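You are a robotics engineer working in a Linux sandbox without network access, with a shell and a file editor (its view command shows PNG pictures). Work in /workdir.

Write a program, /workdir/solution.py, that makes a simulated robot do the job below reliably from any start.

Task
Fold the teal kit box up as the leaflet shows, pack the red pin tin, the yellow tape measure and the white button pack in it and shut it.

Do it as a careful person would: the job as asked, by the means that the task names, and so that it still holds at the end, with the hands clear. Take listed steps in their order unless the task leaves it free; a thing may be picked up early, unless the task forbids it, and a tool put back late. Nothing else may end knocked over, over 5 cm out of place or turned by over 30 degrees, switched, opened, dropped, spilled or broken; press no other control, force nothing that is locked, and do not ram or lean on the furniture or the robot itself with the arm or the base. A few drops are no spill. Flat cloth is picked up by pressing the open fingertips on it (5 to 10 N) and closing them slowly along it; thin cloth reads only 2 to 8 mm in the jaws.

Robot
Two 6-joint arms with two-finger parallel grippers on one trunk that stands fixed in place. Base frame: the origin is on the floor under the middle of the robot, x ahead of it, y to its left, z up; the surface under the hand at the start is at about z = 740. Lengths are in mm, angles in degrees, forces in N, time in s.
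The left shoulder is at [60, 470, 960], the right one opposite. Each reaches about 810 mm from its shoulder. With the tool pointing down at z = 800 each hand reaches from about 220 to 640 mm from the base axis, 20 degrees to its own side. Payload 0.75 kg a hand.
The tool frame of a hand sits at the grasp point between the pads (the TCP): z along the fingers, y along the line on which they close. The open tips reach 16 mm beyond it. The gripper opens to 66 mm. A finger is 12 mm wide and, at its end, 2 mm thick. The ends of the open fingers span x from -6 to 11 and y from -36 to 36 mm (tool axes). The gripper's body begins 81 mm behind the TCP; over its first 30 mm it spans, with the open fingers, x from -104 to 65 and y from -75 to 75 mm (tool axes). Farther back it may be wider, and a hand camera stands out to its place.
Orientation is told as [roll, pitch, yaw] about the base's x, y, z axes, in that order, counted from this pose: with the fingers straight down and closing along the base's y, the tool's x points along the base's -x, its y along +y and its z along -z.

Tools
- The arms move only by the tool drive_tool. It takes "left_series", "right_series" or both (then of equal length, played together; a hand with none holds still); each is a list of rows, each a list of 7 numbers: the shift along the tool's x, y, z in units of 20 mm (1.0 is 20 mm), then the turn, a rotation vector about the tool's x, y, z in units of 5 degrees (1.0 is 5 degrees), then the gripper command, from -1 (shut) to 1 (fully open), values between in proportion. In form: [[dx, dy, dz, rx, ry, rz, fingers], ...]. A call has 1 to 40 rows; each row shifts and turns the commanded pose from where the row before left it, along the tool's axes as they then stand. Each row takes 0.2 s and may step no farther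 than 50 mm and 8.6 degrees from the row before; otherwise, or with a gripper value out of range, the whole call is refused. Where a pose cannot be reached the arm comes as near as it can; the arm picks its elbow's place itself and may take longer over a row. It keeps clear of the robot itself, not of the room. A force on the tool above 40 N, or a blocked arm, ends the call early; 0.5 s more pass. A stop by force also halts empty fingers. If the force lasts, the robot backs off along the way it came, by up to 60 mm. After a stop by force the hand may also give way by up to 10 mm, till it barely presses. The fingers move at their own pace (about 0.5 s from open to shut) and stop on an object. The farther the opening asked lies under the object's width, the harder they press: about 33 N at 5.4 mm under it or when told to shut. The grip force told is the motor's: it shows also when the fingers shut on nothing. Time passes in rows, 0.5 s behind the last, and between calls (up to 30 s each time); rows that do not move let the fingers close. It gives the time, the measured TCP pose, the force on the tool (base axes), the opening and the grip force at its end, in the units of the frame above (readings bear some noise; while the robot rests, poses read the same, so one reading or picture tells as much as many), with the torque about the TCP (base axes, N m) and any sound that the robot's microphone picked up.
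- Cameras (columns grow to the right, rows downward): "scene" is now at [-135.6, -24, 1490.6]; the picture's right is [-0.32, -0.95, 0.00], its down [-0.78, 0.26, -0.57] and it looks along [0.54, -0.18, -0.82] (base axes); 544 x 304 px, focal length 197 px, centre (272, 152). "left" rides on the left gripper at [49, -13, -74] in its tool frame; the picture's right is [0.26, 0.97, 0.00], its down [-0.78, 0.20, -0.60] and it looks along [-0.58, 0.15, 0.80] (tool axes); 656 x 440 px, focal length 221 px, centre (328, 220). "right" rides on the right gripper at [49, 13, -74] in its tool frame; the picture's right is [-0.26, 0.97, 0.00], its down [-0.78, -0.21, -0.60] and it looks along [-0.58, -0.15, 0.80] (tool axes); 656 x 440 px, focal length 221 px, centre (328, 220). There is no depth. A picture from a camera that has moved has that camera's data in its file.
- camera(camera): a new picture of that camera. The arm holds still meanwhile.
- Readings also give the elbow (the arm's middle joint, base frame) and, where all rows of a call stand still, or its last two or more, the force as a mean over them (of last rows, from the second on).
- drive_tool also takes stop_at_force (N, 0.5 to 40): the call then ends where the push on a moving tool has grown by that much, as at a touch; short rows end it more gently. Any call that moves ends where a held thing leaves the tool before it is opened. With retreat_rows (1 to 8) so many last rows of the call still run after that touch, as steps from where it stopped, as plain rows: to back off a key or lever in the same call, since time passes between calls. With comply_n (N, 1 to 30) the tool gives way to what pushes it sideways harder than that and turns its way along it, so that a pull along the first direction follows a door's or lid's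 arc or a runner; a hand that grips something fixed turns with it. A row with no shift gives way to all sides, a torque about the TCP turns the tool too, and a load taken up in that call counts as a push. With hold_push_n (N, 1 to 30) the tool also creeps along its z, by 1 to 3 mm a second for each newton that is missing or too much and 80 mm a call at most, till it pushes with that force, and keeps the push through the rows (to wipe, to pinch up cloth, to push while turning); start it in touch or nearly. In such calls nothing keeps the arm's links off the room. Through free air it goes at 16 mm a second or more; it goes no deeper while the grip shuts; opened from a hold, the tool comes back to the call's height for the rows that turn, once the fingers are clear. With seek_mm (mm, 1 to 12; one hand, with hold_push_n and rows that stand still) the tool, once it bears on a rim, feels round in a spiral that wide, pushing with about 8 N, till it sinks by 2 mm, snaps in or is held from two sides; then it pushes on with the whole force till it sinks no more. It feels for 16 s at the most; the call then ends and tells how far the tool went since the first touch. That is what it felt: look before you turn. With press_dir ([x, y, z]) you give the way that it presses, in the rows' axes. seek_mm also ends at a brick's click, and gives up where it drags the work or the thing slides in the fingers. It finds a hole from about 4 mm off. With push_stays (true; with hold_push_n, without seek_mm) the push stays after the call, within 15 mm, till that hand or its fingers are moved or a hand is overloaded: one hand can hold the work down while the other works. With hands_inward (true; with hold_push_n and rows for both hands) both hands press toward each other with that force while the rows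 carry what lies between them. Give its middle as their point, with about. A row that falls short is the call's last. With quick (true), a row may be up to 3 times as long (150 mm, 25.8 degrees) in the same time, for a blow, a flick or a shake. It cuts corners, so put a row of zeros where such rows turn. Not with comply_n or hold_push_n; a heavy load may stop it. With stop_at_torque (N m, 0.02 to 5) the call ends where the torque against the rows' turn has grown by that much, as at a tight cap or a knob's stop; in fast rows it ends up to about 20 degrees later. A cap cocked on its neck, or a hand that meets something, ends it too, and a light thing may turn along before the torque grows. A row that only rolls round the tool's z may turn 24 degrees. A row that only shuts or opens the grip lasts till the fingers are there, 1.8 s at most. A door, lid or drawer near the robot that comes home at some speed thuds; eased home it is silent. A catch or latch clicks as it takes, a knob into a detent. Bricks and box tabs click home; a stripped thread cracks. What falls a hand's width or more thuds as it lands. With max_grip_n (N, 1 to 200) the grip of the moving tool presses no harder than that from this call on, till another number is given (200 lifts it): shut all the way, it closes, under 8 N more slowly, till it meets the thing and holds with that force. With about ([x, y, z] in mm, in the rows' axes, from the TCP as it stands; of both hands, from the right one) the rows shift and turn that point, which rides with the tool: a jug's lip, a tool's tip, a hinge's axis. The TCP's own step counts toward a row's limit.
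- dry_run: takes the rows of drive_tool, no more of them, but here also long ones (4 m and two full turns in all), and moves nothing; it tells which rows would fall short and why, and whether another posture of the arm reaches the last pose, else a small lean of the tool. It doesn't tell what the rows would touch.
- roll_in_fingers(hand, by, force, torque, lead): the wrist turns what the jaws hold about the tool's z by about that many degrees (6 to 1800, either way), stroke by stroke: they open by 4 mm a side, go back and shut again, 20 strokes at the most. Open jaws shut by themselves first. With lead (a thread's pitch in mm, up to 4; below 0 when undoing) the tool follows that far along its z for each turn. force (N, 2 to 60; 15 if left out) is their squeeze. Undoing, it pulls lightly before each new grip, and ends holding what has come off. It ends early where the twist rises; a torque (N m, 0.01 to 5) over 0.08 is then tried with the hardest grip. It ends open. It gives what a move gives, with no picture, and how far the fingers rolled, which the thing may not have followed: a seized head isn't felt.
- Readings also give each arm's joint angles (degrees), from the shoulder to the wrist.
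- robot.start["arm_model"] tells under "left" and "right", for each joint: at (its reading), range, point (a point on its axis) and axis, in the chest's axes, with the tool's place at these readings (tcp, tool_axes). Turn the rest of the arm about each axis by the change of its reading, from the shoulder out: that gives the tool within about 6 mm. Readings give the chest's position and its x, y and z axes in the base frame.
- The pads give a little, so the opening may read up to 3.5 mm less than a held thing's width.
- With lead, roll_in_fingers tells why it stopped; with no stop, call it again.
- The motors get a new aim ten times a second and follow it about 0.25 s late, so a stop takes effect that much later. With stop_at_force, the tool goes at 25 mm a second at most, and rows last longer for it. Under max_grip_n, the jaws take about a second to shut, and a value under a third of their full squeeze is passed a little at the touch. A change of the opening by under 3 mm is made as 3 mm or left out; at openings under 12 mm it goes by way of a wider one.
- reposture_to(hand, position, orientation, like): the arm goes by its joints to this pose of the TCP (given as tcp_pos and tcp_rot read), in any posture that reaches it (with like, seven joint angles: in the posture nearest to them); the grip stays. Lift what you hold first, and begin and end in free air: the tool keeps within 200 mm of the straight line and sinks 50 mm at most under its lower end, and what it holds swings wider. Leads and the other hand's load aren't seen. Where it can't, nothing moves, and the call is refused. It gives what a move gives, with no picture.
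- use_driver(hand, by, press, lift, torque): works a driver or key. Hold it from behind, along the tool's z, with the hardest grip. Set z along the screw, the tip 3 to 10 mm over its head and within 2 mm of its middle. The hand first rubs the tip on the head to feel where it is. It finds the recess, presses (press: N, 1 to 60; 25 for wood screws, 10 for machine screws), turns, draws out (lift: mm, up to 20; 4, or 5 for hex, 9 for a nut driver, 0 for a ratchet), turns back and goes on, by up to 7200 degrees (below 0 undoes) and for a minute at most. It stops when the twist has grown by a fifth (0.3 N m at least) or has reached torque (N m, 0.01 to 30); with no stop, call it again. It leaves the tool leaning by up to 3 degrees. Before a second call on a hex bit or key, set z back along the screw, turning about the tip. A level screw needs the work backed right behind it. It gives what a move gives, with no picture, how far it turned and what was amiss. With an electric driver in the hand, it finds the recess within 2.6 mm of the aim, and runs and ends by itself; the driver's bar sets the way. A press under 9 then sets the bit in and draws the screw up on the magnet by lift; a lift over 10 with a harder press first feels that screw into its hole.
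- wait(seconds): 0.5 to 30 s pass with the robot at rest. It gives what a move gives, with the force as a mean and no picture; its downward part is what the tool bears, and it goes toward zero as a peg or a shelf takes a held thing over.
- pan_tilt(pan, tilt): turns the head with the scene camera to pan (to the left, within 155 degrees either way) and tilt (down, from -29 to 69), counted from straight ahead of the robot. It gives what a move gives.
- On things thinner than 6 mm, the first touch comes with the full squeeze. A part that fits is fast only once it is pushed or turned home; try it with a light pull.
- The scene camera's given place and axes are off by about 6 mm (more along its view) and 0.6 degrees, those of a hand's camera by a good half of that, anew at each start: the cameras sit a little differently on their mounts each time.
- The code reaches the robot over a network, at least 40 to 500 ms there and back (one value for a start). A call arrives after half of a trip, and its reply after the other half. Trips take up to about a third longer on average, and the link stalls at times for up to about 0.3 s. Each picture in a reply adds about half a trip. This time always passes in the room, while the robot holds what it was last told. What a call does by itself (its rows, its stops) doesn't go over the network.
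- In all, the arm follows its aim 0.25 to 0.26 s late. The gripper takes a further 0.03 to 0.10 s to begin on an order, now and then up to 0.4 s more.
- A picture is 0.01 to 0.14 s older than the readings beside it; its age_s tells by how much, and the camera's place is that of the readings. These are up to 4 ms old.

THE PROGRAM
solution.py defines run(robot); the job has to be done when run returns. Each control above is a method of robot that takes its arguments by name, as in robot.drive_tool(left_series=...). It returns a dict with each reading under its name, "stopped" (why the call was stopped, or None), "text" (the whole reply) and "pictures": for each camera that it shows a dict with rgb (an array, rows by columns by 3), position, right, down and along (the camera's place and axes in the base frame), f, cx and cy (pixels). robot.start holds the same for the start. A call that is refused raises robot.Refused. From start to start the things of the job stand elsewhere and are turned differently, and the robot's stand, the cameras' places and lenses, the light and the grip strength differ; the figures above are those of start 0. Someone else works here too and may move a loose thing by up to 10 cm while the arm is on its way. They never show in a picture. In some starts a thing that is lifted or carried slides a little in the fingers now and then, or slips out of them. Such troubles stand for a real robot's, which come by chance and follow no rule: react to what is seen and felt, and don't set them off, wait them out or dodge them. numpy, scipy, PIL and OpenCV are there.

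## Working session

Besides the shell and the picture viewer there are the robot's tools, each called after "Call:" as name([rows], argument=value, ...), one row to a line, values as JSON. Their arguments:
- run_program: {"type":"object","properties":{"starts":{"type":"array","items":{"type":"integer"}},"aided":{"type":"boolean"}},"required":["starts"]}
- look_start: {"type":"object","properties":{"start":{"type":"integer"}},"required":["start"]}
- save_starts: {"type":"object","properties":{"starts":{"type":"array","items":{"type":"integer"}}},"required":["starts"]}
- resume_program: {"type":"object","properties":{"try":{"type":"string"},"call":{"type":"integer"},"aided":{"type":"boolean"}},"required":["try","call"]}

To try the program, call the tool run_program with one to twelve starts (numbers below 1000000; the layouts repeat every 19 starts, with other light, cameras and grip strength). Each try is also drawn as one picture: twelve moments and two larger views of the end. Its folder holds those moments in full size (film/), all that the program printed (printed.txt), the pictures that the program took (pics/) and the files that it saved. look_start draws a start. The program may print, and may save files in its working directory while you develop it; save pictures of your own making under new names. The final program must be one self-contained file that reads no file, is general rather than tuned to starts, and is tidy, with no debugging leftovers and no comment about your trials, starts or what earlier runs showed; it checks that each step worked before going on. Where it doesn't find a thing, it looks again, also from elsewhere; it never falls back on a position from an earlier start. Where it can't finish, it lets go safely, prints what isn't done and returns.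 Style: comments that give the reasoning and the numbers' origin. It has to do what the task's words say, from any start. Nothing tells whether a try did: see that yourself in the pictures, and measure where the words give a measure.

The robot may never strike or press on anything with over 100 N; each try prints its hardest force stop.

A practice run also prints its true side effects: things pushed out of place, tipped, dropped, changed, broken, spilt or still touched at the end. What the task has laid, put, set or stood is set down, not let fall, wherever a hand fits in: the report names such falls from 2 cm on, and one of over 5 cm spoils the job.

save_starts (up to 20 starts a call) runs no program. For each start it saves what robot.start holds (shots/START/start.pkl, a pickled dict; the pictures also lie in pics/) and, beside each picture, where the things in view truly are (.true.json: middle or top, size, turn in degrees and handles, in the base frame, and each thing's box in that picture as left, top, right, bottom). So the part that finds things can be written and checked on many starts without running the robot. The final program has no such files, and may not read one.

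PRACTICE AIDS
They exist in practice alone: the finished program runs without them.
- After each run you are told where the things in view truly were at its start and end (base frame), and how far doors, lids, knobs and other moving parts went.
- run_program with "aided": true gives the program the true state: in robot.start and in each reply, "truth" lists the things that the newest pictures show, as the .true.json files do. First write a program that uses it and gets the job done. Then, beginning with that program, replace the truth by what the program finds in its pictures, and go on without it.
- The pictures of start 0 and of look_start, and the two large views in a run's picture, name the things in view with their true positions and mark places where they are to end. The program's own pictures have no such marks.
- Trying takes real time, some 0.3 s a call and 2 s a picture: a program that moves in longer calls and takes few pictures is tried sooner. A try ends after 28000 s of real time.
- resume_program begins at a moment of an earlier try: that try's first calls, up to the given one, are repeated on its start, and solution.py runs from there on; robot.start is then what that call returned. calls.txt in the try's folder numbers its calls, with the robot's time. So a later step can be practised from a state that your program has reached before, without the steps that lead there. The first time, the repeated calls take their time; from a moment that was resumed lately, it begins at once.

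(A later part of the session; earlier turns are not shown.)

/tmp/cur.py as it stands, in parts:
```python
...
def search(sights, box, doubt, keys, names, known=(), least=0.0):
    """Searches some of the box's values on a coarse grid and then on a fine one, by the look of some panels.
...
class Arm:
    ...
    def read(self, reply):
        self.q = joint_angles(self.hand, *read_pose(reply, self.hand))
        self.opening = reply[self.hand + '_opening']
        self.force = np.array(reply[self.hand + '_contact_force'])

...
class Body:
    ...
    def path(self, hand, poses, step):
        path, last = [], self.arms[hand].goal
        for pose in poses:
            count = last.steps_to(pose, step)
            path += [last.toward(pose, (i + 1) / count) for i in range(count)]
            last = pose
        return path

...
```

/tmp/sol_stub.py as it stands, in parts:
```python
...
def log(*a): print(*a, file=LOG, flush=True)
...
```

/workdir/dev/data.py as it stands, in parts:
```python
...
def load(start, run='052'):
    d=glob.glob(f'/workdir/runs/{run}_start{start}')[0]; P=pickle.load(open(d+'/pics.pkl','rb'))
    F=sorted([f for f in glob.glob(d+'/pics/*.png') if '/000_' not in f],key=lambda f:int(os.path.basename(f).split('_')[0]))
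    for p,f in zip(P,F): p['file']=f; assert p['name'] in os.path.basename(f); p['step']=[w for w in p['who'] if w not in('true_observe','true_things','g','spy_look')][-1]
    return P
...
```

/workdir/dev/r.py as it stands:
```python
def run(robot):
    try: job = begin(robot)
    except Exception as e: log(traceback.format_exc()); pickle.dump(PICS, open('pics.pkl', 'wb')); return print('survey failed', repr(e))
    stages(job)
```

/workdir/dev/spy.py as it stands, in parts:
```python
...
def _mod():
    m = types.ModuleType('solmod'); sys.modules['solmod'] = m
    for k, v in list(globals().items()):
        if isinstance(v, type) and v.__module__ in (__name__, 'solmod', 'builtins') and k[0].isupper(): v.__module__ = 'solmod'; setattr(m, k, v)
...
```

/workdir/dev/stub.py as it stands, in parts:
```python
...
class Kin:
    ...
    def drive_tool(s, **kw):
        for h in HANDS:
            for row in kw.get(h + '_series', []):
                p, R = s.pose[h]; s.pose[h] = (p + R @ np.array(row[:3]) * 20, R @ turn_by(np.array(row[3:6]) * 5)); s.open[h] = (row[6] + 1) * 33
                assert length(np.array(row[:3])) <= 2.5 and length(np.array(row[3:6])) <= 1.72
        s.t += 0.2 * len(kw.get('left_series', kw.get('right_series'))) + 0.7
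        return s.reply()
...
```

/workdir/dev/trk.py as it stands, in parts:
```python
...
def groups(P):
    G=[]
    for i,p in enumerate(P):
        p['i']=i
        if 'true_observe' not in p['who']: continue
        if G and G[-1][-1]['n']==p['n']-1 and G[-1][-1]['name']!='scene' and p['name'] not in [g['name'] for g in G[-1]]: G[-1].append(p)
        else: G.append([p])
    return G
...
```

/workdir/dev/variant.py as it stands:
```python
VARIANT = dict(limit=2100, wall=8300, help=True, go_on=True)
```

```bash
cd /workdir/dev; ./build.sh spy.py truth.py variant.py r.py; cp ../solution.py /tmp/cur.py; cat > /tmp/d1.py <<'E'
import sys,pickle,types,os
os.chdir('/tmp'); sys.path.insert(0,'/tmp')
exec(open('/tmp/cur.py').read())
_mod()
def ck(run,name): return pickle.load(open(glob.glob(f'/workdir/runs/{run}/ck_{name}.pkl')[0],'rb'))[3]
if __name__=='__main__' and len(sys.argv)>1:
  for d in sorted(glob.glob('/workdir/runs/059_start*')):
    f=sorted(glob.glob(d+'/ck_*.pkl'),key=os.path.getmtime)[-1]; job=pickle.load(open(f,'rb'))[3]
    print(d[-2:],f.split('ck_')[1], job.leaflet.foot, {k:v for k,v in vars(job.leaflet).items() if np.isscalar(v)}, job.board.centre)
    np.set_printoptions(precision=2); print('   ',job.arms['left'].lag.T.ravel())
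E
python3 /tmp/d1.py x; cat src/b_x_things.py | head -75; ./sec 059_start41 '^ 109 ' 60 150 | grep -v "margin\|->"
```

```text
38 lo [478.4 126.1 740. ] {} [ 385.3 -225.   740. ]
    [ 0.01  0.08 -0.54 -1.67  0.51  2.16  0.27  0.54  0.5   0.02  0.13  0.17]
41 stand_back.pkl [525.05 118.45 740.  ] {} [ 483.41 -205.44  740.  ]
    [-0.67  0.08  0.37  0.57 -0.03 -0.35  0.29  0.58  0.34  0.15  0.21  0.21]
43 fold_ears.pkl [582.58 160.29 740.  ] {} [ 543.79 -167.45  740.  ]
    [-0.13 -0.52 -0.13 -0.84 -0.29  0.47  0.29  0.63  0.54  0.2   0.1   0.37]
45 fold_flaps.pkl [466.56 155.61 740.  ] {} [ 409.44 -222.6   740.  ]
    [ 0.16 -0.26 -0.42 -0.2   0.1   0.24  0.3   0.44  0.48  0.09  0.11  0.2 ]
46 shut.pkl [523.68 158.55 740.  ] {} [ 365.42 -224.52  740.  ]
    [-0.   -0.38 -0.41 -0.02 -0.11  0.25  0.25  0.61  0.37  0.13  0.05  0.22]
49 fold_ears.pkl [632.59 119.97 740.  ] {} [ 493.66 -228.79  740.  ]
    [-0.01 -0.55 -0.1  -0.52 -0.29  0.58  0.25  0.68  0.48  0.05  0.12  0.3 ]
51 shut.pkl [529.32 181.75 740.  ] {} [ 406.73 -140.23  740.  ]
    [-0.12 -0.35 -0.12 -0.25 -0.16 -0.29  0.25  0.57  0.4   0.14  0.05  0.3 ]
53 fold_sides.pkl [478.76 165.84 740.  ] {} [ 452.83 -229.18  740.  ]
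    [ 0.25  0.35 -0.75 -0.81  0.75  0.87  0.19  0.46  0.53  0.1   0.09  0.23]
56 survey.pkl [486.98 195.62 740.  ] {} [ 396.96 -171.38  740.  ]
    [ 0.45  0.08 -0.67 -1.3   0.05  0.67  0.24  0.44  0.39  0.01  0.16  0.56]
58 stand_back.pkl [467.55 161.46 740.  ] {} [ 473.64 -190.44  740.  ]
    [-0.07  0.01 -0.03  0.17 -0.16 -0.23  0.33  0.56  0.46  0.22  0.09  0.37]
66 shut.pkl [485.76  28.35 740.  ] {} [ 364.87 -311.4   740.  ]
    [ 1.2   2.03  0.7  -1.9  -0.94  2.12  0.27  0.75  0.36  0.35  0.36  0.57]
67 fold_sides.pkl [479.76 160.51 740.  ] {} [ 407.45 -183.17  740.  ]
    [ 0.46 -0.08  0.04 -1.25  0.24  1.39  0.27  0.52  0.46  0.11  0.12  0.23]


# ---------------------------------------------------------------------------------------------
# The other things on the table. Each has a known outline, which is slid over the pictures till
# its colour is on the inner side of that outline and not on the outer one.
# ---------------------------------------------------------------------------------------------
# Length, width and height (mm), in the order of packing.
TIN, TAPE, PACK = SIZES = {'red pin tin': (66, 44, 20), 'yellow tape measure': (50, 50, 19), 'white button pack': (70, 46, 21)}
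BOARD_TOP = TABLE + 9


def rectangle(long, wide):
    return np.array([(-1, -1), (1, -1), (1, 1), (-1, 1)]) * [long / 2, wide / 2]


def plan_of(name):
    long, wide, _ = SIZES[name]
    return rectangle(long, wide) if long > wide else (wide / 2 - 0.5) * np.array([(cos(a), sin(a)) for a in range(0, 360, 24)])


def ramp(values, low, high):
    return np.clip((values - low) / (high - low), 0, 1)


def likeness(view, name, on_card=False):
    """How much each pixel looks like a thing; nan where the robot or the card hides what is there."""
    red, green, blue = cv2.split(view.rgb.astype(np.float32) + 8)
    grey = ramp(np.min([red, green, blue], 0) / np.max([red, green, blue], 0), 0.5, 0.78)
    # In wood, green lies midway between red and blue; in the tin it is level with blue, even where its gloss turns it pink.
    image = {TIN: lambda: ramp((red + blue - 2 * green) / red, 0.03, 0.2),
             TAPE: lambda: ramp((np.minimum(red, green) - blue) / np.maximum(red, green), 0.34, 0.56),
             # White has no colour, even in the shade. Against the grey table only its step in brightness tells it.
             PACK: lambda: grey * np.minimum(red, blue) / 45 if on_card else grey / 2 + np.log(np.minimum(red, blue)) / 0.3,
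             'board': lambda: ramp(1 - blue / red, 0.2, 0.42),
             'leaflet': lambda: ramp((green + blue) / red, 2.4, 3.0)}[name]()
    hidden = (UNSEEN, DARK) if name != PACK or on_card else (UNSEEN, DARK, TEAL)
    return np.where(np.isin(view.kind, hidden if name in (PACK, 'board') else UNSEEN), np.nan, image)


def locate(sights, images, shape, level, middle, spans, steps):
    """Searches placings (x, y, yaw) about a middle, on ever finer grids. A shape is the points of its edges, their outward
    directions, and which of them show only from their outer side; level(placings) is the height of its foot, or nan.
    Gives the best placing, and the share of its edges that the best of the pictures bears out."""
    points, outward, sided = shape
    spans, steps = vec(*spans), vec(*steps)

    def shares(placings):
        R = np.swapaxes(rot(Z, placings[:, 2]), -1, -2)
        at, out = np.c_[placings[:, :2], level(placings)][:, None] + points @ R, outward @ R
        for (view, camera), image in zip(sights, images):
            # An edge is blurred over about 3 px.
            blur = np.maximum(1.5 * view.depth(camera, at)[..., None] / view.f, 0.7 * steps[0])
            inner, outer = (view.sample(image, view.project(camera, at + side * blur * out), np.nan) for side in (-1, 1))
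            shown = ~sided | (np.sum((camera[0] - at) * out, -1) > 0)
            yield np.nansum(np.clip(inner - outer, -1, 1) * shown, 1) / np.sum(~sided)

    while True:
        axes = [centre + np.arange(-n, n + 1) * step for centre, n, step in zip(middle, np.ceil(spans / steps), steps)]
        placings = np.stack(np.meshgrid(*axes), -1).reshape(-1, 3)
        placings = placings[np.isfinite(level(placings))]
        scores = np.concatenate([sum(shares(some)) for some in np.array_split(placings, len(placings) // 2000 + 1)])
        middle = placings[scores.argmax()]
        if steps[0] < 0.6:
            return middle, max(shares(middle[None]))[0]
        spans, steps = np.minimum(spans, 1.5 * steps), steps / 2.5


def on_table(placings):
    return np.full(len(placings), TABLE)


class Leaflet:
    """It stands on a foot line 420 mm long, is 265 mm high and leans back by 30 degrees."""
    # Its two large, dark drawings, as (leftward from the middle, up the sheet).
    DRAWINGS = ([(-165, 15), (-87, 15), (-87, 84), (-165, 84)], [(14, 17), (80, 47), (81, 67), (39, 91), (-28, 68), (-27, 43)])
 109 lift l [-111 -1 13] e[0.1 -1.2 1.4] F[1 0 2] o66 g0 | 
 110 lift l [-111 1 10] e[-0.2 0.5 -1.2] F[0 -8 -4] o66 g0 | 
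 111 lift l [-110 1 2] e[1.1 1.2 0.7] F[-1 5 2] o66 g0 | 
 112 set_astride l [-110 1 1] e[0.8 0.6 0.2] F[0 4 18] o66 g0 | 
 113 set_astride l [-110 1 1] e[0.6 0.8 0.3] F[2 -3 29] o65 g0 | 
 114 set_astride l [-110 1 1] e[0.8 0.8 0.9] F[2 0 32] o66 g0 | 
 115 catch_rim l [-116 0 2] e[-6.8 0.4 -0.2] F[-5 4 25] o48 g0 | y=59 z=741
 116 lift l [-116 4 14] e[-0.4 3.5 -4.1] F[1 -1 -4] o66 g0 | y=60 z=742
 117 lift l [-110 4 79] e[1.1 3.8 -2.5] F[1 -2 -4] o66 g0 | 
>lift near left 0
 120 lift l [-110 -2 14] e[0.7 -2.2 2.1] F[1 -1 3] o66 g0 | 
 121 lift l [-110 -1 12] e[0.4 -0.9 0.4] F[1 -1 2] o66 g0 | 
 122 lift l [-111 0 2] e[0.1 0.2 0.9] F[0 -1 5] o66 g0 | 
 123 set_astride l [-111 0 2] e[-0.2 0.2 0.8] F[1 6 20] o65 g0 | 
 124 set_astride l [-111 0 2] e[-0.3 0.3 1] F[2 1 31] o65 g0 | 
 125 catch_rim l [-118 0 2] e[-8.7 -0.4 -0.5] F[-7 4 26] o50 g1 | x=378 y=58 z=741 N=3.2
 126 lift l [-118 -3 20] e[0 -2.9 1.4] F[1 -8 -4] o66 g0 | z=742 N=1.2
 127 lift l [-111 2 80] e[-0.8 2.3 -1.3] F[1 -1 -4] o66 g0 | 
>lift near left 0
 130 lift l [-109 -1 12] e[1.9 -1.2 0.2] F[1 -1 1] o66 g0 | 
 131 lift l [-110 1 10] e[1 0.8 -1.5] F[1 -5 -3] o66 g0 | 
 132 lift l [-111 0 11] e[-0.1 0.1 -0.8] F[1 -4 -4] o66 g0 | 
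 133 lift l [-112 -1 2] e[-1.1 -0.7 1] F[1 3 2] o66 g0 | 
 134 set_astride l [-112 -1 1] e[-1.1 -0.7 0.2] F[1 -3 19] o65 g0 | 
 ! 135 ["left hand out of reach, approached as far as the arm can: row 3 (row 3: the arm would meet the robot's body; short by 4.0 mm and 0.0 degrees)
 135 set_astride l [-112 0 2] e[0 0 0] F[1 -2 27] o65 g0 | 
 136 lift l [-115 7 2] e[-2.6 7.3 -15.8] F[0 0 3] o66 g0 | 
 137 lift l [-116 15 48] e[-4.9 15.3 -33.3] F[0 0 -3] o66 g0 | 
>lift near left 0
 140 lift l [-114 8 2] e[-3.7 8.2 -10.8] F[0 1 15] o66 g0 | 
 141 lift l [-113 0 4] e[-2 0.3 -9] F[-1 -4 -4] o66 g0 | 
 142 lift l [-113 1 8] e[-2.2 0.5 -4.6] F[1 -8 -4] o66 g0 | 
 143 lift l [-113 3 9] e[-2 2.6 -3.6] F[0 0 -3] o66 g0 | 
 144 lift l [-112 0 12] e[-1.5 -0.3 -0.8] F[0 -9 -4] o66 g0 | 
 145 lift l [-112 3 2] e[-0.9 2.6 0.5] F[-1 7 9] o66 g0 | 
 146 set_astride l [-112 3 1] e[-1.1 2.7 0.3] F[0 10 23] o66 g0 | 
 147 set_astride l [-112 3 1] e[-1.1 2.6 0.8] F[1 5 30] o66 g0 | 
 148 set_astride l [-112 2 2] e[-1.1 2.2 2] F[1 11 30] o65 g0 | 
 149 catch_rim l [-117 1 3] e[-7.8 1.3 0.1] F[-7 8 20] o47 g0 | x=379 N=-0
 150 lift l [-118 2 17] e[-1 0.3 -1.2] F[2 -2 -4] o66 g0 | x=380
 151 lift l [-111 2 79] e[0.1 1.6 -2.5] F[1 0 -4] o66 g0 | 
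>lift near left 0
 154 lift l [-112 0 11] e[-1.4 0.4 -0.5] F[0 -1 2] o66 g0 | 
 155 lift l [-110 0 2] e[0.9 -0.3 0.6] F[1 0 2] o66 g0 | 
 156 set_astride l [-110 0 2] e[0.6 -0.3 0.4] F[1 4 19] o65 g0 | 
 157 set_astride l [-110 0 1] e[0.5 -0.1 0.5] F[3 -2 29] o65 g0 | 
 158 set_astride l [-110 0 2] e[0.6 0.2 1.1] F[2 2 30] o65 g0 | 
 159 catch_rim l [-117 -1 2] e[-8.1 -0.8 -0] F[-7 4 22] o48 g0 | 
```

```bash
cd /workdir/runs; cat > /tmp/d2.py <<'E'
import re,glob,sys
AB={'far':'F','near':'N','far wing':'Fw','near wing':'Nw','tuck':'tu'}
for f in sorted(glob.glob(f'/workdir/runs/{sys.argv[1]}*/log.txt')):
    cur=None; out={}
    for l in open(f):
        m=re.match(r'>(lift|stroke) (.*?) (left|right) ',l)
        if m: cur=m.groups()
        elif l.startswith('   ->') and cur:
            v=re.search(r' '+AB[cur[1]]+r'=(-?[\d.]+)',l.split('ERR')[0]); out.setdefault(AB[cur[1]],[]).append(('s' if cur[0]=='stroke' else '')+str(round(float(v.group(1))) if v else 0)); cur=None
    print(f.split('/')[-2][-2:], ' | '.join(k+' '+' '.join(v) for k,v in out.items()))
E
python3 /tmp/d2.py 059; grep -rh "approached as far" --include=printed.txt . | head -3 | cut -c1-400
```

```text
38 F 8 15 31 54 s80 s84 | N 0 0 23 43 s81 s91
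41 F 1 20 34 s74 s82 | N 1 1 1 0 0 0 2 2 2 2 2 2 2 2 | Fw 7 9 16 29 57 s92 s95 | Nw 30 53 s91 s95 | tu 23 54 s62
43 F 6 26 21 27 42 s80 s82 | N 5 26 46 s85 s91
45 F 2 22 25 35 s78 s82 | N 1 1 1 20 32 40 s82 s90 | Fw 0 0 0 0 0 0 0 4 23 37 s81 s88 | Nw 1 1 29 59 s92 s94 | tu 1 1 28 54 s63
46 F 6 25 36 s75 s82 | N 1 1 21 44 s83 s89 | Fw 5 19 33 s88 s93 | Nw 1 23 23 23 36 s88 s94 | tu 25 37 s65
49 F 0 10 11 25 35 s80 s85 | N 28 55 s84 s91
51 F 22 30 47 s80 s85 | N 22 37 s82 s87 | Fw 11 28 37 s87 s92 | Nw 28 53 s91 s94 | tu 27 52 s62
53 F 22 36 s79 s84 | N 23 43 s82 s88
56 F 22 31 53 s84 s89 | N 0 0 0 0 0 0 0 0 0 0 0 0 0 0
58 F 5 25 39 s75 s82 | Fw 4 27 36 s76 s90 s93 | Nw 0 26 53 s90 s95 | tu 0 23 47 s62
66 F 1 22 40 s82 s86 | N 6 27 49 s86 s92 | Fw 3 20 32 57 s90 s94 | Nw 17 22 36 s88 s92 | tu 10 14 14 31 47 s47
67 F 5 25 37 s80 s84 | N 24 45 s80 s86 | Fw 2 25 10 25 12 32 61 s86 s92
```

```bash
cd /workdir/dev; cat > /tmp/probe.py <<'E'
def run(robot):
    import numpy as np
    def show(r): print(r['left_tcp_pos'], r['left_tcp_rot'], r['stopped'], [l for l in r['text'].split('\n') if 'reach' in l or 'command' in l])
    show(robot.start)
    p=np.array(robot.start['left_tcp_pos'])
    def go(d,n): 
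        d=np.array(d,float)/n/20; return [[-d[0],d[1],-d[2],0,0,0,1]]*n
    show(robot.drive_tool(left_series=go([300-p[0],0,790-p[2]],10)))
    show(robot.drive_tool(left_series=go([-100,0,0],10)))
    show(robot.drive_tool(left_series=go([0,0,0],2)))
    show(robot.drive_tool(left_series=go([100,0,0],10)))
    show(robot.drive_tool(left_series=go([-100,0,0],10)+go([100,0,0],10)))
    show(robot.drive_tool(left_series=go([0,0,0],2)))
    q=list(robot.start['right_joint angles']); print(q)
    r=robot.reposture_to(hand='right',position=[330,-330,980],orientation=[0,0,20],like=[q[0],q[1],0,q[3],170,-80,q[6]-170]); print(r['text'])
    r=robot.reposture_to(hand='right',position=[330,-330,980],orientation=[0,0,40],like=q); print(r['text'])
    r=robot.drive_tool(right_series=go([0,0,0],2)); print(r['right_tcp_pos'],r['right_tcp_rot'])
E
cp /tmp/probe.py ../solution.py
```

```text
(no output)
```

Call:
run_program(starts=[41], aided=true)

```text
start 41: the program ran to its end; ended at 19 s after 9 calls; force stops 0; side effects: none; picture: runs/060_start41/film.png
truly, at the start (base frame, mm): teal kit box middle [342.0, 57.0, 741.0], turned 18.0 degrees; red pin tin middle [393.0, -222.0, 759.0], turned -77.0 degrees; teal kit box inside top [342.0, 59.0, 743.0], turned 18.0 degrees; yellow tape measure middle [482.0, -206.0, 758.0], turned -100.0 degrees; white button pack middle [570.0, -191.0, 759.0], turned -84.0 degrees; notions board middle [482.0, -206.0, 744.0], turned -80.0 degrees; teal kit box back wall middle [311.0, 155.0, 741.0], turned to -0.0 degrees (shut 90.0, open 0.0); teal kit box right back ear middle [421.0, 189.0, 741.0], turned to 0.0 degrees (shut 90.0, open 0.0); teal kit box right side middle [452.0, 92.0, 741.0], turned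 to 0.0 degrees (shut 90.0, open 0.0); teal kit box left back ear middle [202.0, 119.0, 741.0], turned to 0.0 degrees (shut 90.0, open 0.0); teal kit box left side middle [233.0, 22.0, 741.0], turned to 0.0 degrees (shut 90.0, open 0.0); teal kit box lid middle [282.0, 247.0, 741.0], turned to 0.0 degrees (shut 90.0, open 0.0); teal kit box front wall middle [374.0, -40.0, 741.0], turned to -0.0 degrees (shut 90.0, open 0.0); teal kit box right lid wing middle [380.0, 282.0, 741.0], turned to 0.0 degrees (shut 90.0, open 0.0); teal kit box inner wall middle [391.0, -95.0, 741.0], turned to -0.0 degrees (shut 90.0, open 0.0); box leaflet middle [618.0, 110.0, 873.0], turned -93.0 degrees
truly, at the end (base frame, mm): teal kit box middle [342.0, 57.0, 741.0], turned 18.0 degrees; red pin tin middle [393.0, -222.0, 759.0], turned -77.0 degrees; teal kit box inside top [342.0, 59.0, 743.0], turned 18.0 degrees; yellow tape measure middle [482.0, -206.0, 758.0], turned -100.0 degrees; white button pack middle [570.0, -191.0, 759.0], turned -84.0 degrees; teal kit box back wall middle [311.0, 155.0, 741.0], turned to -0.0 degrees (shut 90.0, open 0.0); teal kit box left back ear middle [202.0, 119.0, 741.0], turned to 0.0 degrees (shut 90.0, open 0.0); teal kit box left side middle [233.0, 22.0, 741.0], turned to 0.0 degrees (shut 90.0, open 0.0); teal kit box lid middle [282.0, 247.0, 741.0], turned to 0.0 degrees (shut 90.0, open 0.0); teal kit box right back ear middle [421.0, 189.0, 741.0], turned to 0.0 degrees (shut 90.0, open 0.0); teal kit box left lid wing middle [182.0, 218.0, 741.0], turned to 0.0 degrees (shut 90.0, open 0.0); teal kit box right side middle [452.0, 92.0, 741.0], turned to 0.0 degrees (shut 90.0, open 0.0); teal kit box front wall middle [374.0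, -40.0, 741.0], turned to -0.0 degrees (shut 90.0, open 0.0); teal kit box right lid wing middle [380.0, 282.0, 741.0], turned to 0.0 degrees (shut 90.0, open 0.0); teal kit box left front ear middle [264.0, -75.0, 741.0], turned to -0.0 degrees (shut 90.0, open 0.0); teal kit box wall top middle [382.0, -68.0, 741.0], turned to -0.0 degrees (shut 90.0, open 0.0)
truly, parts that move: teal kit box back wall turns from 90 (shut) to 0 (open) degrees: -0 at the start, -0 to -0 on the way, -0 at the end; teal kit box right back ear turns from 90 (shut) to 0 (open) degrees: 0 at the start, 0 to 0 on the way, 0 at the end; teal kit box right side turns from 90 (shut) to 0 (open) degrees: 0 at the start, 0 to 0 on the way, 0 at the end; teal kit box left back ear turns from 90 (shut) to 0 (open) degrees: 0 at the start, 0 to 0 on the way, 0 at the end; teal kit box left side turns from 90 (shut) to 0 (open) degrees: 0 at the start, 0 to 0 on the way, 0 at the end; teal kit box lid turns from 90 (shut) to 0 (open) degrees: 0 at the start, 0 to 0 on the way, 0 at the end; teal kit box front wall turns from 90 (shut) to 0 (open) degrees: -0 at the start, -0 to -0 on the way, -0 at the end; teal kit box right lid wing turns from 90 (shut) to 0 (open) degrees: 0 at the start, 0 to 0 on the way, 0 at the end
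[336.2, 110.5, 1047.8] [0.8, 0.7, -0.3] None []
[299.6, 110.8, 799.0] [0.2, 0.3, -0.2] None []
[200.1, 114.4, 788.6] [1.3, 0.6, -0.3] None []
[200.0, 114.5, 788.6] [1.3, 0.6, -0.3] None []
[295.7, 113.9, 793.4] [0.7, 0.5, -0.3] None []
[294.2, 114.0, 792.2] [0.7, 0.5, -0.3] None []
[295.0, 113.2, 792.1] [0.7, 0.5, -0.3] None []
[21.1, 10.9, 0.0, 85.1, 0.2, 85.2, 20.9]
t: 16.8
left_tcp_pos: [295.1, 113.1, 792.1]
left_tcp_rot: [0.7, 0.5, -0.3]
left_contact_force: [-2.9, 2.5, 1.1]
left_wrist_torque: [0.02, -0.03, 0.05]
left_opening: 65.9
left_gripper_force: 0.0
left_joint angles: [56.6, 30.5, 0.0, 100.4, 0.1, 50.0, 56.3]
left_elbow: [172.1, 300.2, 1188.0]
right_tcp_pos: [330.7, -331.0, 974.1]
right_tcp_rot: [-0.2, 1.5, 19.1]
right_contact_force: [5.0, 2.8, 0.5]
right_wrist_torque: [0.02, 0.08, -0.05]
right_opening: 65.9
right_gripper_force: 0.1
right_joint angles: [27.2, -6.8, 0.0, 114.4, 0.0, 73.9, 8.0]
right_elbow: [81.0, -458.9, 1264.8]
chest position: [-0.1, -0.0, 959.9]
chest axes: [[1.0, 0.0, 0.0], [0.0, 1.0, 0.0], [0.0, 0.0, 1.0]]
t: 18.0
left_tcp_pos: [295.3, 113.1, 792.1]
left_tcp_rot: [0.7, 0.5, -0.3]
left_contact_force: [-2.1, 3.4, 1.7]
left_wrist_torque: [0.03, -0.04, 0.06]
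left_opening: 65.9
left_gripper_force: 0.1
left_joint angles: [56.6, 30.5, 0.0, 100.4, 0.1, 50.0, 56.2]
left_elbow: [172.1, 300.2, 1188.0]
right_tcp_pos: [329.7, -331.7, 974.2]
right_tcp_rot: [0.2, 1.2, 39.3]
right_contact_force: [2.7, 0.7, -0.2]
right_wrist_torque: [0.1, -0.05, -0.08]
right_opening: 65.9
right_gripper_force: 0.1
right_joint angles: [27.2, -7.2, 0.0, 114.9, -0.1, 73.5, -12.1]
right_elbow: [79.1, -460.1, 1264.9]
chest position: [-0.1, -0.0, 959.9]
chest axes: [[1.0, 0.0, 0.0], [0.0, 1.0, 0.0], [0.0, 0.0, 1.0]]
[329.6, -331.8, 974.2] [0.2, 1.2, 39.3]
```

```bash
cd /workdir/dev; cat > ../solution.py <<'E'
def run(robot):
    import numpy as np
    def show(r): print(r['left_tcp_pos'], r['left_tcp_rot'], r['stopped'], r['t'], [l for l in r['text'].split('\n') if 'reach' in l or 'command' in l])
    p=np.array(robot.start['left_tcp_pos'])
    def go(d,n): 
        d=np.array(d,float)/n/20; return [[-d[0],d[1],-d[2],0,0,0,1]]*n
    show(robot.drive_tool(left_series=go([260-p[0],0,790-p[2]],10)))
    show(robot.drive_tool(left_series=go([-120,0,0],12)))
    show(robot.drive_tool(left_series=go([0,0,0],2)))
    show(robot.drive_tool(left_series=go([120,0,0],12)))
    show(robot.drive_tool(left_series=go([-160,0,0],12)+go([160,0,0],12)))
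    show(robot.drive_tool(left_series=go([0,0,0],2)))
    q=list(robot.start['right_joint angles']); print(q)
    r=robot.reposture_to(hand='right',position=[330,-330,980],orientation=[20,0,20],like=[q[0],q[1],0,q[3],160,-80,q[6]-170]); print(r['right_joint angles'],r['t'])
    r=robot.reposture_to(hand='right',position=[330,-330,980],orientation=[0,0,40],like=q); print(r['right_joint angles'],r['t'],r['right_tcp_pos'],r['stopped'])
    r=robot.reposture_to(hand='right',position=[330,-330,980],orientation=[-20,0,20],like=[q[0],q[1],0,q[3],160,-80,q[6]-170]); print(r['right_joint angles'],r['t'])
    r=robot.reposture_to(hand='right',position=[330,-330,980],orientation=[0,0,40],like=q); print(r['right_joint angles'],r['t'],r['right_tcp_pos'],r['stopped'])
    r=robot.drive_tool(right_series=go([0,0,0],2)); print(r['right_tcp_pos'],r['right_tcp_rot'])
E
```

```text
(no output)
```

Call:
run_program(starts=[41], aided=true)

```text
start 41: the program ran to its end; ended at 26 s after 11 calls; force stops 0; side effects: none; picture: runs/061_start41/film.png
truly, at the start (base frame, mm): teal kit box middle [342.0, 57.0, 741.0], turned 18.0 degrees; red pin tin middle [393.0, -222.0, 759.0], turned -77.0 degrees; teal kit box inside top [342.0, 59.0, 743.0], turned 18.0 degrees; yellow tape measure middle [482.0, -206.0, 758.0], turned -100.0 degrees; white button pack middle [570.0, -191.0, 759.0], turned -84.0 degrees; notions board middle [482.0, -206.0, 744.0], turned -80.0 degrees; teal kit box back wall middle [311.0, 155.0, 741.0], turned to -0.0 degrees (shut 90.0, open 0.0); teal kit box right back ear middle [421.0, 189.0, 741.0], turned to 0.0 degrees (shut 90.0, open 0.0); teal kit box right side middle [452.0, 92.0, 741.0], turned to 0.0 degrees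 (shut 90.0, open 0.0); teal kit box left back ear middle [202.0, 119.0, 741.0], turned to 0.0 degrees (shut 90.0, open 0.0); teal kit box left side middle [233.0, 22.0, 741.0], turned to 0.0 degrees (shut 90.0, open 0.0); teal kit box lid middle [282.0, 247.0, 741.0], turned to 0.0 degrees (shut 90.0, open 0.0); teal kit box front wall middle [374.0, -40.0, 741.0], turned to -0.0 degrees (shut 90.0, open 0.0); teal kit box right lid wing middle [380.0, 282.0, 741.0], turned to 0.0 degrees (shut 90.0, open 0.0); teal kit box inner wall middle [391.0, -95.0, 741.0], turned to -0.0 degrees (shut 90.0, open 0.0); box leaflet middle [618.0, 110.0, 873.0], turned -93.0 degrees
truly, at the end (base frame, mm): teal kit box middle [342.0, 57.0, 741.0], turned 18.0 degrees; red pin tin middle [393.0, -222.0, 759.0], turned -77.0 degrees; teal kit box inside top [342.0, 59.0, 743.0], turned 18.0 degrees; yellow tape measure middle [482.0, -206.0, 758.0], turned -100.0 degrees; white button pack middle [570.0, -191.0, 759.0], turned -84.0 degrees; teal kit box left back ear middle [202.0, 119.0, 741.0], turned to 0.0 degrees (shut 90.0, open 0.0); teal kit box left lid wing middle [182.0, 218.0, 741.0], turned to 0.0 degrees (shut 90.0, open 0.0); teal kit box left side middle [233.0, 22.0, 741.0], turned to 0.0 degrees (shut 90.0, open 0.0); teal kit box back wall middle [311.0, 155.0, 741.0], turned to -0.0 degrees (shut 90.0, open 0.0); teal kit box lid middle [282.0, 247.0, 741.0], turned to 0.0 degrees (shut 90.0, open 0.0); teal kit box left front ear middle [264.0, -75.0, 741.0], turned to -0.0 degrees (shut 90.0, open 0.0); teal kit box lid flap middle [254.0, 335.0, 741.0], turned to 0.0 degrees (shut 90.0, open 0.0); teal kit box right back ear middle [421.0, 189.0, 741.0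], turned to 0.0 degrees (shut 90.0, open 0.0); teal kit box front wall middle [374.0, -40.0, 741.0], turned to -0.0 degrees (shut 90.0, open 0.0); teal kit box right lid wing middle [380.0, 282.0, 741.0], turned to 0.0 degrees (shut 90.0, open 0.0); teal kit box right side middle [452.0, 92.0, 741.0], turned to 0.0 degrees (shut 90.0, open 0.0)
truly, parts that move: teal kit box back wall turns from 90 (shut) to 0 (open) degrees: -0 at the start, -0 to -0 on the way, -0 at the end; teal kit box right back ear turns from 90 (shut) to 0 (open) degrees: 0 at the start, 0 to 0 on the way, 0 at the end; teal kit box right side turns from 90 (shut) to 0 (open) degrees: 0 at the start, 0 to 0 on the way, 0 at the end; teal kit box left back ear turns from 90 (shut) to 0 (open) degrees: 0 at the start, 0 to 0 on the way, 0 at the end; teal kit box left side turns from 90 (shut) to 0 (open) degrees: 0 at the start, 0 to 0 on the way, 0 at the end; teal kit box lid turns from 90 (shut) to 0 (open) degrees: 0 at the start, 0 to 0 on the way, 0 at the end; teal kit box front wall turns from 90 (shut) to 0 (open) degrees: -0 at the start, -0 to -0 on the way, -0 at the end; teal kit box right lid wing turns from 90 (shut) to 0 (open) degrees: 0 at the start, 0 to 0 on the way, 0 at the end
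[260.3, 111.4, 799.8] [0.0, 0.2, -0.3] None 2.6 []
[199.4, 114.6, 789.8] [0.9, 0.5, -0.2] None 4.8 ["left hand out of reach, approached as far as the arm can: row 7 (row 7: the arm would meet the robot's body; short by 7.0 mm and 0.0 degrees)"]
[199.4, 114.6, 789.9] [0.8, 0.4, -0.2] None 6.0 []
[312.1, 114.5, 792.7] [0.4, 0.5, -0.3] None 9.1 []
[200.0, 113.8, 788.9] [0.9, 0.4, -0.2] None 11.8 ["left hand out of reach, approached as far as the arm can: row 10 (row 10: the arm would meet the robot's body; short by 13.0 mm and 0.0 degrees)"]
[199.9, 113.9, 788.9] [0.9, 0.4, -0.2] None 13.0 []
[21.1, 10.9, 0.0, 85.1, 0.2, 85.2, 20.9]
[15.0, -6.4, 0.0, 116.4, 20.2, 74.3, -11.3] 14.6
[26.9, -7.1, 0.0, 115.7, 0.5, 73.5, -12.5] 15.9 [325.8, -333.1, 969.9] None
[40.1, -3.4, 0.0, 114.1, 160.7, -78.8, -155.0] 20.1
[27.8, -8.0, 0.0, 115.8, 0.1, 73.1, -13.0] 24.5 [325.0, -329.9, 973.5] None
[325.2, -330.4, 973.7] [0.2, 1.0, 40.3]
```

```bash
cd /workdir/dev; ./sec 059_start45 '^>lift far wing' 110 150 | grep -E "set_astride|catch_rim|lean_over|^>|->" | cut -c1-140 | head -60
```

```text
>lift far wing left -240
 627 set_astride l [103 238 2] e[2.8 -2.1 0.4] F[-3 1 16] o64 g0 | 
 628 set_astride l [103 238 1] e[3.2 -1.9 0.4] F[-7 1 25] o63 g0 | 
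 629 catch_rim l [101 238 4] e[2.8 -1.8 0.9] F[7 0 17] o55 g15 | x=348 Fw=4.6
 630 lean_over l [94 235 12] e[-3.6 -3.5 -3.6] F[-2 4 20] o45 g0 | x=349 y=178 Fw=0.1
 -> 635 l 0.76/502 [2 -0.6 2.1] x=351 y=177 yaw=2 to=15.4 in=-1.5 F=82.2 N=89.3 Fb=91.4 Nb=-36.1 Nw=0.7 Nf=-35 
>lift far wing left -240
 642 set_astride l [101 239 3] e[0.9 -0.5 1.4] F[-4 0 12] o63 g0 | 
 643 set_astride l [100 240 3] e[-0.2 -0.2 1] F[10 -1 12] o63 g0 | 
 644 set_astride l [99 240 3] e[-1.5 0 1.7] F[-7 1 22] o63 g0 | x=349
 645 catch_rim l [95 240 4] e[-4.1 0.3 0.5] F[8 2 12] o49 g13 | x=344 y=178 Fw=4.5
 646 lean_over l [62 218 13] e[-29.5 -22.9 -1.1] F[6 2 7] o40 g0 | x=319 y=154 yaw=3 Fw=0.3
 -> 651 l 0.73/509 [1.9 -0.1 1.1] x=318 y=150 yaw=3 to=15.4 in=-1.5 F=82.1 N=89.3 Fb=91.4 Nb=-36.1 Nw=0.7 Nf=-35 ERR fr 9/0 to 2/15 in -7/-2
>best_placing
>slide [360 240 5]
 -> 654 l 0.74/392 [0.4 -0.7 0] x=318 y=150 yaw=3 to=15.7 in=-1.5 F=82.1 N=89.3 Fb=91.4 Nb=-36.1 Nw=0.7 Nf=-35 ERR in -5/-2 
 -> 665 l 0.81/410 [1.4 -0.8 -0] x=356 y=204 yaw=4 to=15.7 in=-1.5 F=82 N=89.2 Fb=91.3 Nb=-36.1 Nw=0.7 Nf=-35 
 -> 668 l 0.81/485 [2 -0.4 2] x=356 y=204 yaw=4 to=15.7 in=-1.5 F=82 N=89.2 Fb=91.3 Nb=-36.1 Nw=0.7 Nf=-35 
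>best_placing
>slide [360 240 5]
 -> 671 l 0.79/364 [1 -0.2 0.4] x=356 y=204 yaw=4 to=16 in=-1.5 F=82 N=89.2 Fb=91.3 Nb=-36.1 Nw=0.7 Nf=-35 
 -> 682 l 0.82/411 [1.2 -1 0.1] x=356 y=230 yaw=4 to=16.3 in=-1.5 F=82 N=89.2 Fb=91.3 Nb=-36.1 Nw=0.7 Nf=-35 
 -> 685 l 0.80/482 [2 -0.6 1.8] x=356 y=230 yaw=4 to=16.3 in=-1.5 F=82 N=89.2 Fb=91.3 Nb=-36.1 Nw=0.7 Nf=-35 ERR to 28/16 Nb -30/-36 
>lift far wing left -205
 692 set_astride l [100 204 4] e[0 -1 3.2] F[-9 1 31] o62 g0 | 
 693 set_astride l [101 204 4] e[0.4 -1 2.9] F[-2 1 36] o62 g0 | 
 694 catch_rim l [97 203 4] e[-1.9 -2.4 0.7] F[9 2 8] o45 g0 | x=349 y=229
 -> 698 l 0.77/496 [1.8 -0.5 1.8] x=348 y=227 yaw=3 to=16.3 in=-1.5 F=81.9 N=89.2 Fb=91.3 Nb=-36.1 Nw=0.7 Nf=-35 ERR to 27/16 Nb -31/-36 
>lift far wing left -205
 702 set_astride l [99 205 2] e[-1.6 -0.2 0.8] F[-4 1 22] o62 g0 | 
 703 set_astride l [99 205 2] e[-1.5 -0.1 0.3] F[6 -2 15] o63 g0 | 
 704 catch_rim l [95 205 4] e[-3.5 0.2 0.8] F[8 2 13] o56 g14 | x=344 y=228 Fw=4.9
 705 lean_over l [58 182 13] e[-33.5 -23.8 -2.2] F[7 4 8] o46 g0 | x=313 y=203 yaw=4 Fw=0.7
 -> 710 l 0.72/453 [1.7 -0.2 1.1] x=312 y=197 yaw=5 to=16.3 in=-1.5 F=81.8 N=89.1 Fb=91.3 Nb=-36 Nw=0.7 Nf=-35 ERR Nf -28/-35 Nb -30/-36 
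>best_placing
>slide [360 240 5]
 -> 713 l 0.73/379 [0.7 -0.8 -0.1] x=312 y=197 yaw=5 to=16.3 in=-1.5 F=81.8 N=89.1 Fb=91.3 Nb=-36 Nw=0.7 Nf=-35 ERR Nb -28/-36 
```

```bash
cd /workdir/runs; cat > /tmp/d3.py <<'E'
import re,glob,sys
import numpy as np
AB={'far':'F','near':'N','far wing':'Fw','near wing':'Nw','tuck':'tu'}
for f in sorted(glob.glob(f'/workdir/runs/{sys.argv[1]}*/log.txt')):
    cur=None; ang={}
    for l in open(f):
        l=re.sub(r' +',' ',l).replace('[ ','[').replace(' ]',']')
        m=re.match(r'>(lift) (.*?) (left|right) (\S+)',l)
        if m: cur=m.groups(); rec=[]; prev=ang.get(AB[cur[1]],0)
        elif cur and re.match(r' \d+ (set_astride|catch_rim|lean_over)',l): rec.append(l)
        elif cur and l.startswith(' !'): rec.append(l)
        elif l.startswith(' ->'):
            for k in AB.values():
                v=re.search(r' '+k+r'=(-?[\d.]+)',l.split('ERR')[0]); ang[k]=float(v.group(1)) if v else 0
            if cur and prev<4 and any('catch' in r for r in rec):
                a=[r for r in rec if 'set_astride' in r and r[1]!='!']; c=[r for r in rec if 'catch' in r][0]
                e=re.search(r'e\[(.*?)\] F\[(.*?)\]',a[-1]).groups(); ce=re.search(r'e\[(.*?)\] F\[(.*?)\] (o\d+ g\d+)',c).groups()
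                print(f.split('/')[-2][-2:],AB[cur[1]].ljust(2),cur[3].ljust(4),str(round(ang[AB[cur[1]]])).rjust(3),len(a),e[0].ljust(16),e[1].ljust(10),'|',ce[0].ljust(15),ce[1].ljust(10),ce[2], sum('lean' in r for r in rec))
            cur=None
E
python3 /tmp/d3.py 059
```

```text
38 F  -55    8 2 1.3 -0.3 0.7     -2 1 28    | 1.9 0.4 -0.1    11 -3 19   o52 g6 2
38 N  55     0 2 -1.4 -0.2 0.7    4 1 34     | -2.3 -0.7 0.2   -11 1 21   o54 g11 1
38 N  55     0 3 0.7 -2.4 0.6     8 -1 11    | -2.8 -2.1 -0.1  -11 1 31   o55 g13 1
38 N  55    23 2 0. -1.6 0.1      3 -3 32    | -2. -1.6 -0.2   -7 -1 21   o52 g7 2
41 F  0      1 2 1.3 -0.1 1.      -2 5 26    | 3.8 1. 0.2      9 -8 18    o49 g2 0
41 F  0     20 2 0.2 -1.2 0.7     1 -3 29    | 1.6 1.4 -0.1    8 -7 17    o49 g2 2
41 N  0      1 3 0.8 0.8 0.9      2 0 32     | -6.8 0.4 -0.2   -5 4 25    o48 g0 0
41 N  0      1 2 -0.3 0.3 1.      2 1 31     | -8.7 -0.4 -0.5  -7 4 26    o50 g1 0
41 N  0      0 3 -1.1 2.2 2.      1 11 30    | -7.8 1.3 0.1    -7 8 20    o47 g0 0
41 N  0      0 3 0.6 0.2 1.1      2 2 30     | -8.1 -0.8 -0.   -7 4 22    o48 g0 0
41 N  0      0 3 -0.4 -2.2 1.1    3 -6 27    | -7.9 -2.4 0.1   -5 3 26    o49 g2 1
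41 N  0      2 3 0.5 -1.2 0.9     3 -8 30    | -8.2 -1.7 0.4   -6 1 24    o50 g1 0
41 Fw -205   7 2 0.4 -0.6 0.4     2 1 25     | -1.2 -0.3 0.2   8 0 17     o55 g13 1
41 Nw 205   30 2 2. -1.4 1.2      2 0 26     | -1.1 -1.2 0.4   -11 3 28   o55 g15 2
41 tu 0     23 2 -0.1 -0.2 1.9    -3 1 25    | 0.8 5.5 1.      -5 9 23    o48 g3 2
43 F  0      6 2 1.1 -0.3 -0.5    -9 6 24    | 0.3 1.5 -1.     13 -5 17   o52 g9 2
43 N  55     5 2 -2. 1.7 1.1      5 -1 27    | -4.2 1.7 0.4    -10 6 26   o52 g13 1
45 F  -55    2 2 1.2 -0.2 -0.6    0 0 23     | 0.7 0.2 -0.4    9 -6 20    o60 g15 1
45 F  -55   22 2 0.4 2.8 -0.6     -8 6 26    | 2.3 2.8 -0.2    8 -4 19    o57 g16 2
45 N  -55    1 2 1.1 -0.3 -0.2    -1 3 27    | -6.5 -1. -1.5   -7 7 26    o50 g1 0
45 N  -55    1 2 0.7 0.3 0.1      -2 7 26    | -7.9 -0.2 -0.8  -8 7 25    o49 g1 0
45 N  -55    1 2 0.9 -1.6 0.2     -1 3 24    | -5.9 -1.8 -1.   -7 1 26    o50 g1 0
45 N  -55   20 3 -0.5 0.3 0.2     -2 8 26    | -5.6 0.2 -1.3   -7 5 24    o50 g5 2
45 Fw -240   0 2 3.2 -1.9 0.4     -7 1 25    | 2.8 -1.8 0.9    7 0 17     o55 g15 1
45 Fw -240   0 3 -1.5 0. 1.7      -7 1 22    | -4.1 0.3 0.5    8 2 12     o49 g13 1
45 Fw -205   0 2 0.4 -1. 2.9      -2 1 36    | -1.9 -2.4 0.7   9 2 8      o45 g0 0
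45 Fw -205   0 2 -1.5 -0.1 0.3    6 -2 15    | -3.5 0.2 0.8    8 2 13     o56 g14 1
45 Fw -205   0 2 0. -1.9 3.1      -14 3 34   | -0.8 -3. 0.6    8 2 8      o44 g0 0
45 Fw -205   0 2 -0.8 0.3 0.9     3 0 28     | -2.8 -0.3 1.2   9 2 10     o48 g10 1
45 Fw -205   0 3 -2.3 -1.8 0.3    -10 2 36   | -2.1 -1.8 1.    7 2 8      o48 g8 1
45 Fw -240   4 2 0.9 0.1 0.2      -3 0 22    | 0.1 1.9 0.4     9 -2 12    o50 g14 1
45 Nw 240   29 2 1.3 1. 2.1       -5 0 22    | -2.1 1.3 1.2    -13 0 31   o54 g15 2
45 tu 0      1 2 -1.3 -0. -1.6    2 -2 17    | -1.5 3.2 -1.9   5 7 17     o52 g15 1Traceback (most recent call last):
  File "/tmp/d3.py", line 17, in <module>
    e=re.search(r'e\[(.*?)\] F\[(.*?)\]',a[-1]).groups(); ce=re.search(r'e\[(.*?)\] F\[(.*?)\] (o\d+ g\d+)',c).groups()
                                         ~^^^^
IndexError: list index out of range
```

```bash
cd /workdir/runs; sed -i "s/if cur and prev<4 and any('catch' in r for r in rec):/if cur and prev<4 and any('catch' in r for r in rec) and any('astride' in r for r in rec):/" /tmp/d3.py; python3 /tmp/d3.py 059 | tail -n +33; cd ../dev;  ./sec 059_start38 '^>lift near left' 40 150 | grep -E "set_astride|catch_rim|lean_over|^>|->" | cut -c1-140 | head -22
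```

```text
45 tu 0      1 2 -1.3 -0. -1.6    2 -2 17    | -1.5 3.2 -1.9   5 7 17     o52 g15 1
45 tu 0     28 2 0.7 0.7 0.9      1 -1 23    | 0.6 2.5 0.9     3 5 19     o51 g10 2
46 F  0      6 2 1.7 0.7 -0.1     -2 1 23    | 2.3 2.4 -0.5    9 -4 18    o52 g6 1
46 N  0      1 2 -0.7 1.5 0.5     -1 4 26    | -6.2 0.8 -0.4   -9 9 29    o49 g0 0
46 N  0      1 2 0.4 0.4 0.1      1 -1 31    | -5.8 -0.2 -0.8  -10 8 25   o50 g1 0
46 N  0     21 2 -0.5 1.4 0.5     -2 7 27    | -8.9 0.8 -0.8   -9 7 29    o50 g2 2
46 Fw -205   5 2 0.8 -0.2 -0.1    -3 0 25    | 1.5 -0.1 0.1    10 -2 16   o56 g14 1
46 Nw 205    1 3 -1.6 -0.5 -1.5   -2 1 5     | -4.3 0.3 -2.    -9 4 24    o45 g0 0
46 Nw 205   23 2 -1.3 0.2 -1.3    0 -3 9     | -4.3 1.9 -2.6   -10 5 29   o46 g5 2
46 tu 0     25 2 -0.5 0.8 -1.4    6 -2 13    | -2.1 2.6 -1.6   0 4 12     o49 g7 2
49 F  -55    0 2 1.6 -0.8 0.7     -8 6 25    | 1.7 0.7 0.7     11 -6 17   o52 g8 1
49 F  -55   10 2 0.5 -0.3 0.9     0 -2 27    | 0.3 1.5 0.7     10 -6 17   o53 g11 2
49 N  0     28 2 0.7 -0.1 0.6     -2 5 28    | 1.5 0. 0.4      -6 7 26    o62 g16 2
51 F  0     22 2 0.9 1.1 -0.1     0 2 19     | 1.4 2.7 -0.5    10 -5 22   o51 g6 2
51 N  -55   22 2 0.1 -0.2 -0.6    0 2 30     | -3.6 0.4 -1.    -7 5 25    o51 g6 2
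51 Fw -240  11 3 -0.3 -0.5 1.5    -9 5 29    | -0.1 0. 1.4     10 -2 15   o49 g13 2
51 Nw 205   28 2 0.4 -0.9 0.6     -1 1 23    | -3.1 -0.7 0.    -10 4 29   o52 g13 2
51 tu 0     27 2 -0.5 0.4 1.5     -5 1 25    | -0.6 4.1 0.9    -5 7 26    o51 g14 2
53 F  -55   22 2 1.4 -0.5 -0.2    0 1 20     | 2.5 0.8 -0.9    10 -5 17   o51 g6 2
53 N  -55   23 2 -0.2 1.4 -0.3    4 -4 22    | -5. 1.5 -1.1    -9 6 28    o53 g13 2
56 F  -55   22 2 -0.5 1. -0.6     2 -1 21    | 1. 1.4 -1.      9 -2 18    o57 g16 2
58 F  0      5 2 -0. -0.2 0.      -3 3 27    | 5.2 0. -0.2     10 -6 17   o51 g7 1
58 Fw -240   4 2 -0.1 -1.7 0.8    1 -3 29    | 1.2 -1.4 0.8    10 -2 15   o51 g14 1
58 Nw 240   26 2 -1. 1.1 -0.      3 1 19     | -3.3 0.7 -1.1   -12 3 28   o49 g11 2
58 tu 0      0 2 -2.9 1.2 -1.1    -2 -1 20   | -2. 8.8 -1.4    -4 7 18    o45 g0 0
58 tu 0     23 2 -1.2 0.7 -1.     4 -2 18    | -1.3 4.2 -1.8   -3 5 16    o47 g2 2
66 F  0      1 2 0.9 0.8 1.9      -3 10 25   | 8.8 0.9 1.1     8 -7 18    o50 g1 0
66 F  0     22 2 0.5 1.1 1.2      -1 -2 30   | 7.2 1.4 0.8     8 -7 15    o49 g2 2
66 N  55     6 2 -0.6 -0.6 0.2    4 2 29     | -2.8 -0.8 -0.4  -9 2 26    o55 g13 1
66 Fw -205   3 2 0.9 -2.8 3.6     -5 1 26    | 3.1 -2.9 2.9    9 -2 15    o48 g12 1
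66 Fw -205  20 2 -0.6 -1. 2.4     -3 1 27    | 1.9 -1.3 2.6    7 0 12     o47 g8 2
66 Nw 240   17 2 -0.1 -0.8 1.2    4 1 33     | -2.2 -0.9 0.6   -10 0 24   o51 g16 2
66 tu 0     10 2 -2.3 -0.1 -1.1   1 0 18     | -2.2 1. -1.3    0 5 12     o48 g7 2
67 F  -55    5 2 -0.1 0.3 -0.8    -5 1 23    | 0.6 1.1 -0.8    12 -3 16   o56 g16 1
67 N  55    24 2 0.4 -1. 0.3      -2 2 30    | -1.5 -2.1 -0.4  -13 2 27   o53 g11 2
67 Fw -205   2 2 -0.2 0.2 -0.6    -3 1 25    | -0. 2.2 -0.8    9 -4 13    o49 g12 1
67 Fw -205  25 2 1.2 -0.2 -0.2    4 -3 23    | 0.2 1.2 -0.5    9 -3 15    o50 g13 2
>lift near left 55
 185 set_astride l [-112 55 1] e[-1.5 -0.4 0.2] F[1 1 20] o66 g0 | z=741
 186 set_astride l [-112 55 1] e[-1.4 -0.2 0.7] F[4 1 34] o66 g0 | z=742
 187 catch_rim l [-111 54 3] e[-2.3 -0.7 0.2] F[-11 1 21] o54 g11 | x=382 y=291 z=741 N=3.2
 188 lean_over l [-107 56 13] e[1.4 1.2 -2] F[-5 1 16] o45 g0 | x=385 y=290 N=0
 -> 193 l 0.94/468 [0.2 -0.1 -0.8] x=385 y=290 yaw=-10 Ff=-13.3 F=83.9 Fb=-13.2 Fw=0.7 Nb=1 
>lift near left 55
 199 set_astride l [-110 53 2] e[0.9 -2.3 0.6] F[4 0 19] o65 g0 | 
 200 set_astride l [-110 53 1] e[0.8 -2.3 -0.2] F[-1 -2 22] o65 g0 | 
 201 set_astride l [-110 53 2] e[0.7 -2.4 0.6] F[8 -1 11] o65 g0 | 
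 202 catch_rim l [-112 53 3] e[-2.8 -2.1 -0.1] F[-11 1 31] o55 g13 | y=289 z=741 N=3.4
 203 lean_over l [-108 53 13] e[0.8 0.3 -2.1] F[-5 0 24] o45 g0 | N=0
 -> 208 l 0.93/481 [0.6 -0.3 -1] x=385 y=289 yaw=-10 Ff=-13.3 F=83.8 Fb=-13.2 Fw=0.7 Nb=1 ERR Nb -5/1 
>lift near left 55
 212 set_astride l [-111 53 1] e[0 -1.8 0.2] F[2 0 19] o65 g0 | 
 213 set_astride l [-111 53 1] e[0 -1.6 0.1] F[3 -3 32] o65 g0 | 
 214 catch_rim l [-111 53 3] e[-2 -1.6 -0.2] F[-7 -1 21] o52 g7 | x=387 z=741 N=3.3
 215 lean_over l [-108 54 14] e[0.7 0.2 -0.6] F[-7 -1 23] o49 g7 | N=29.9
```

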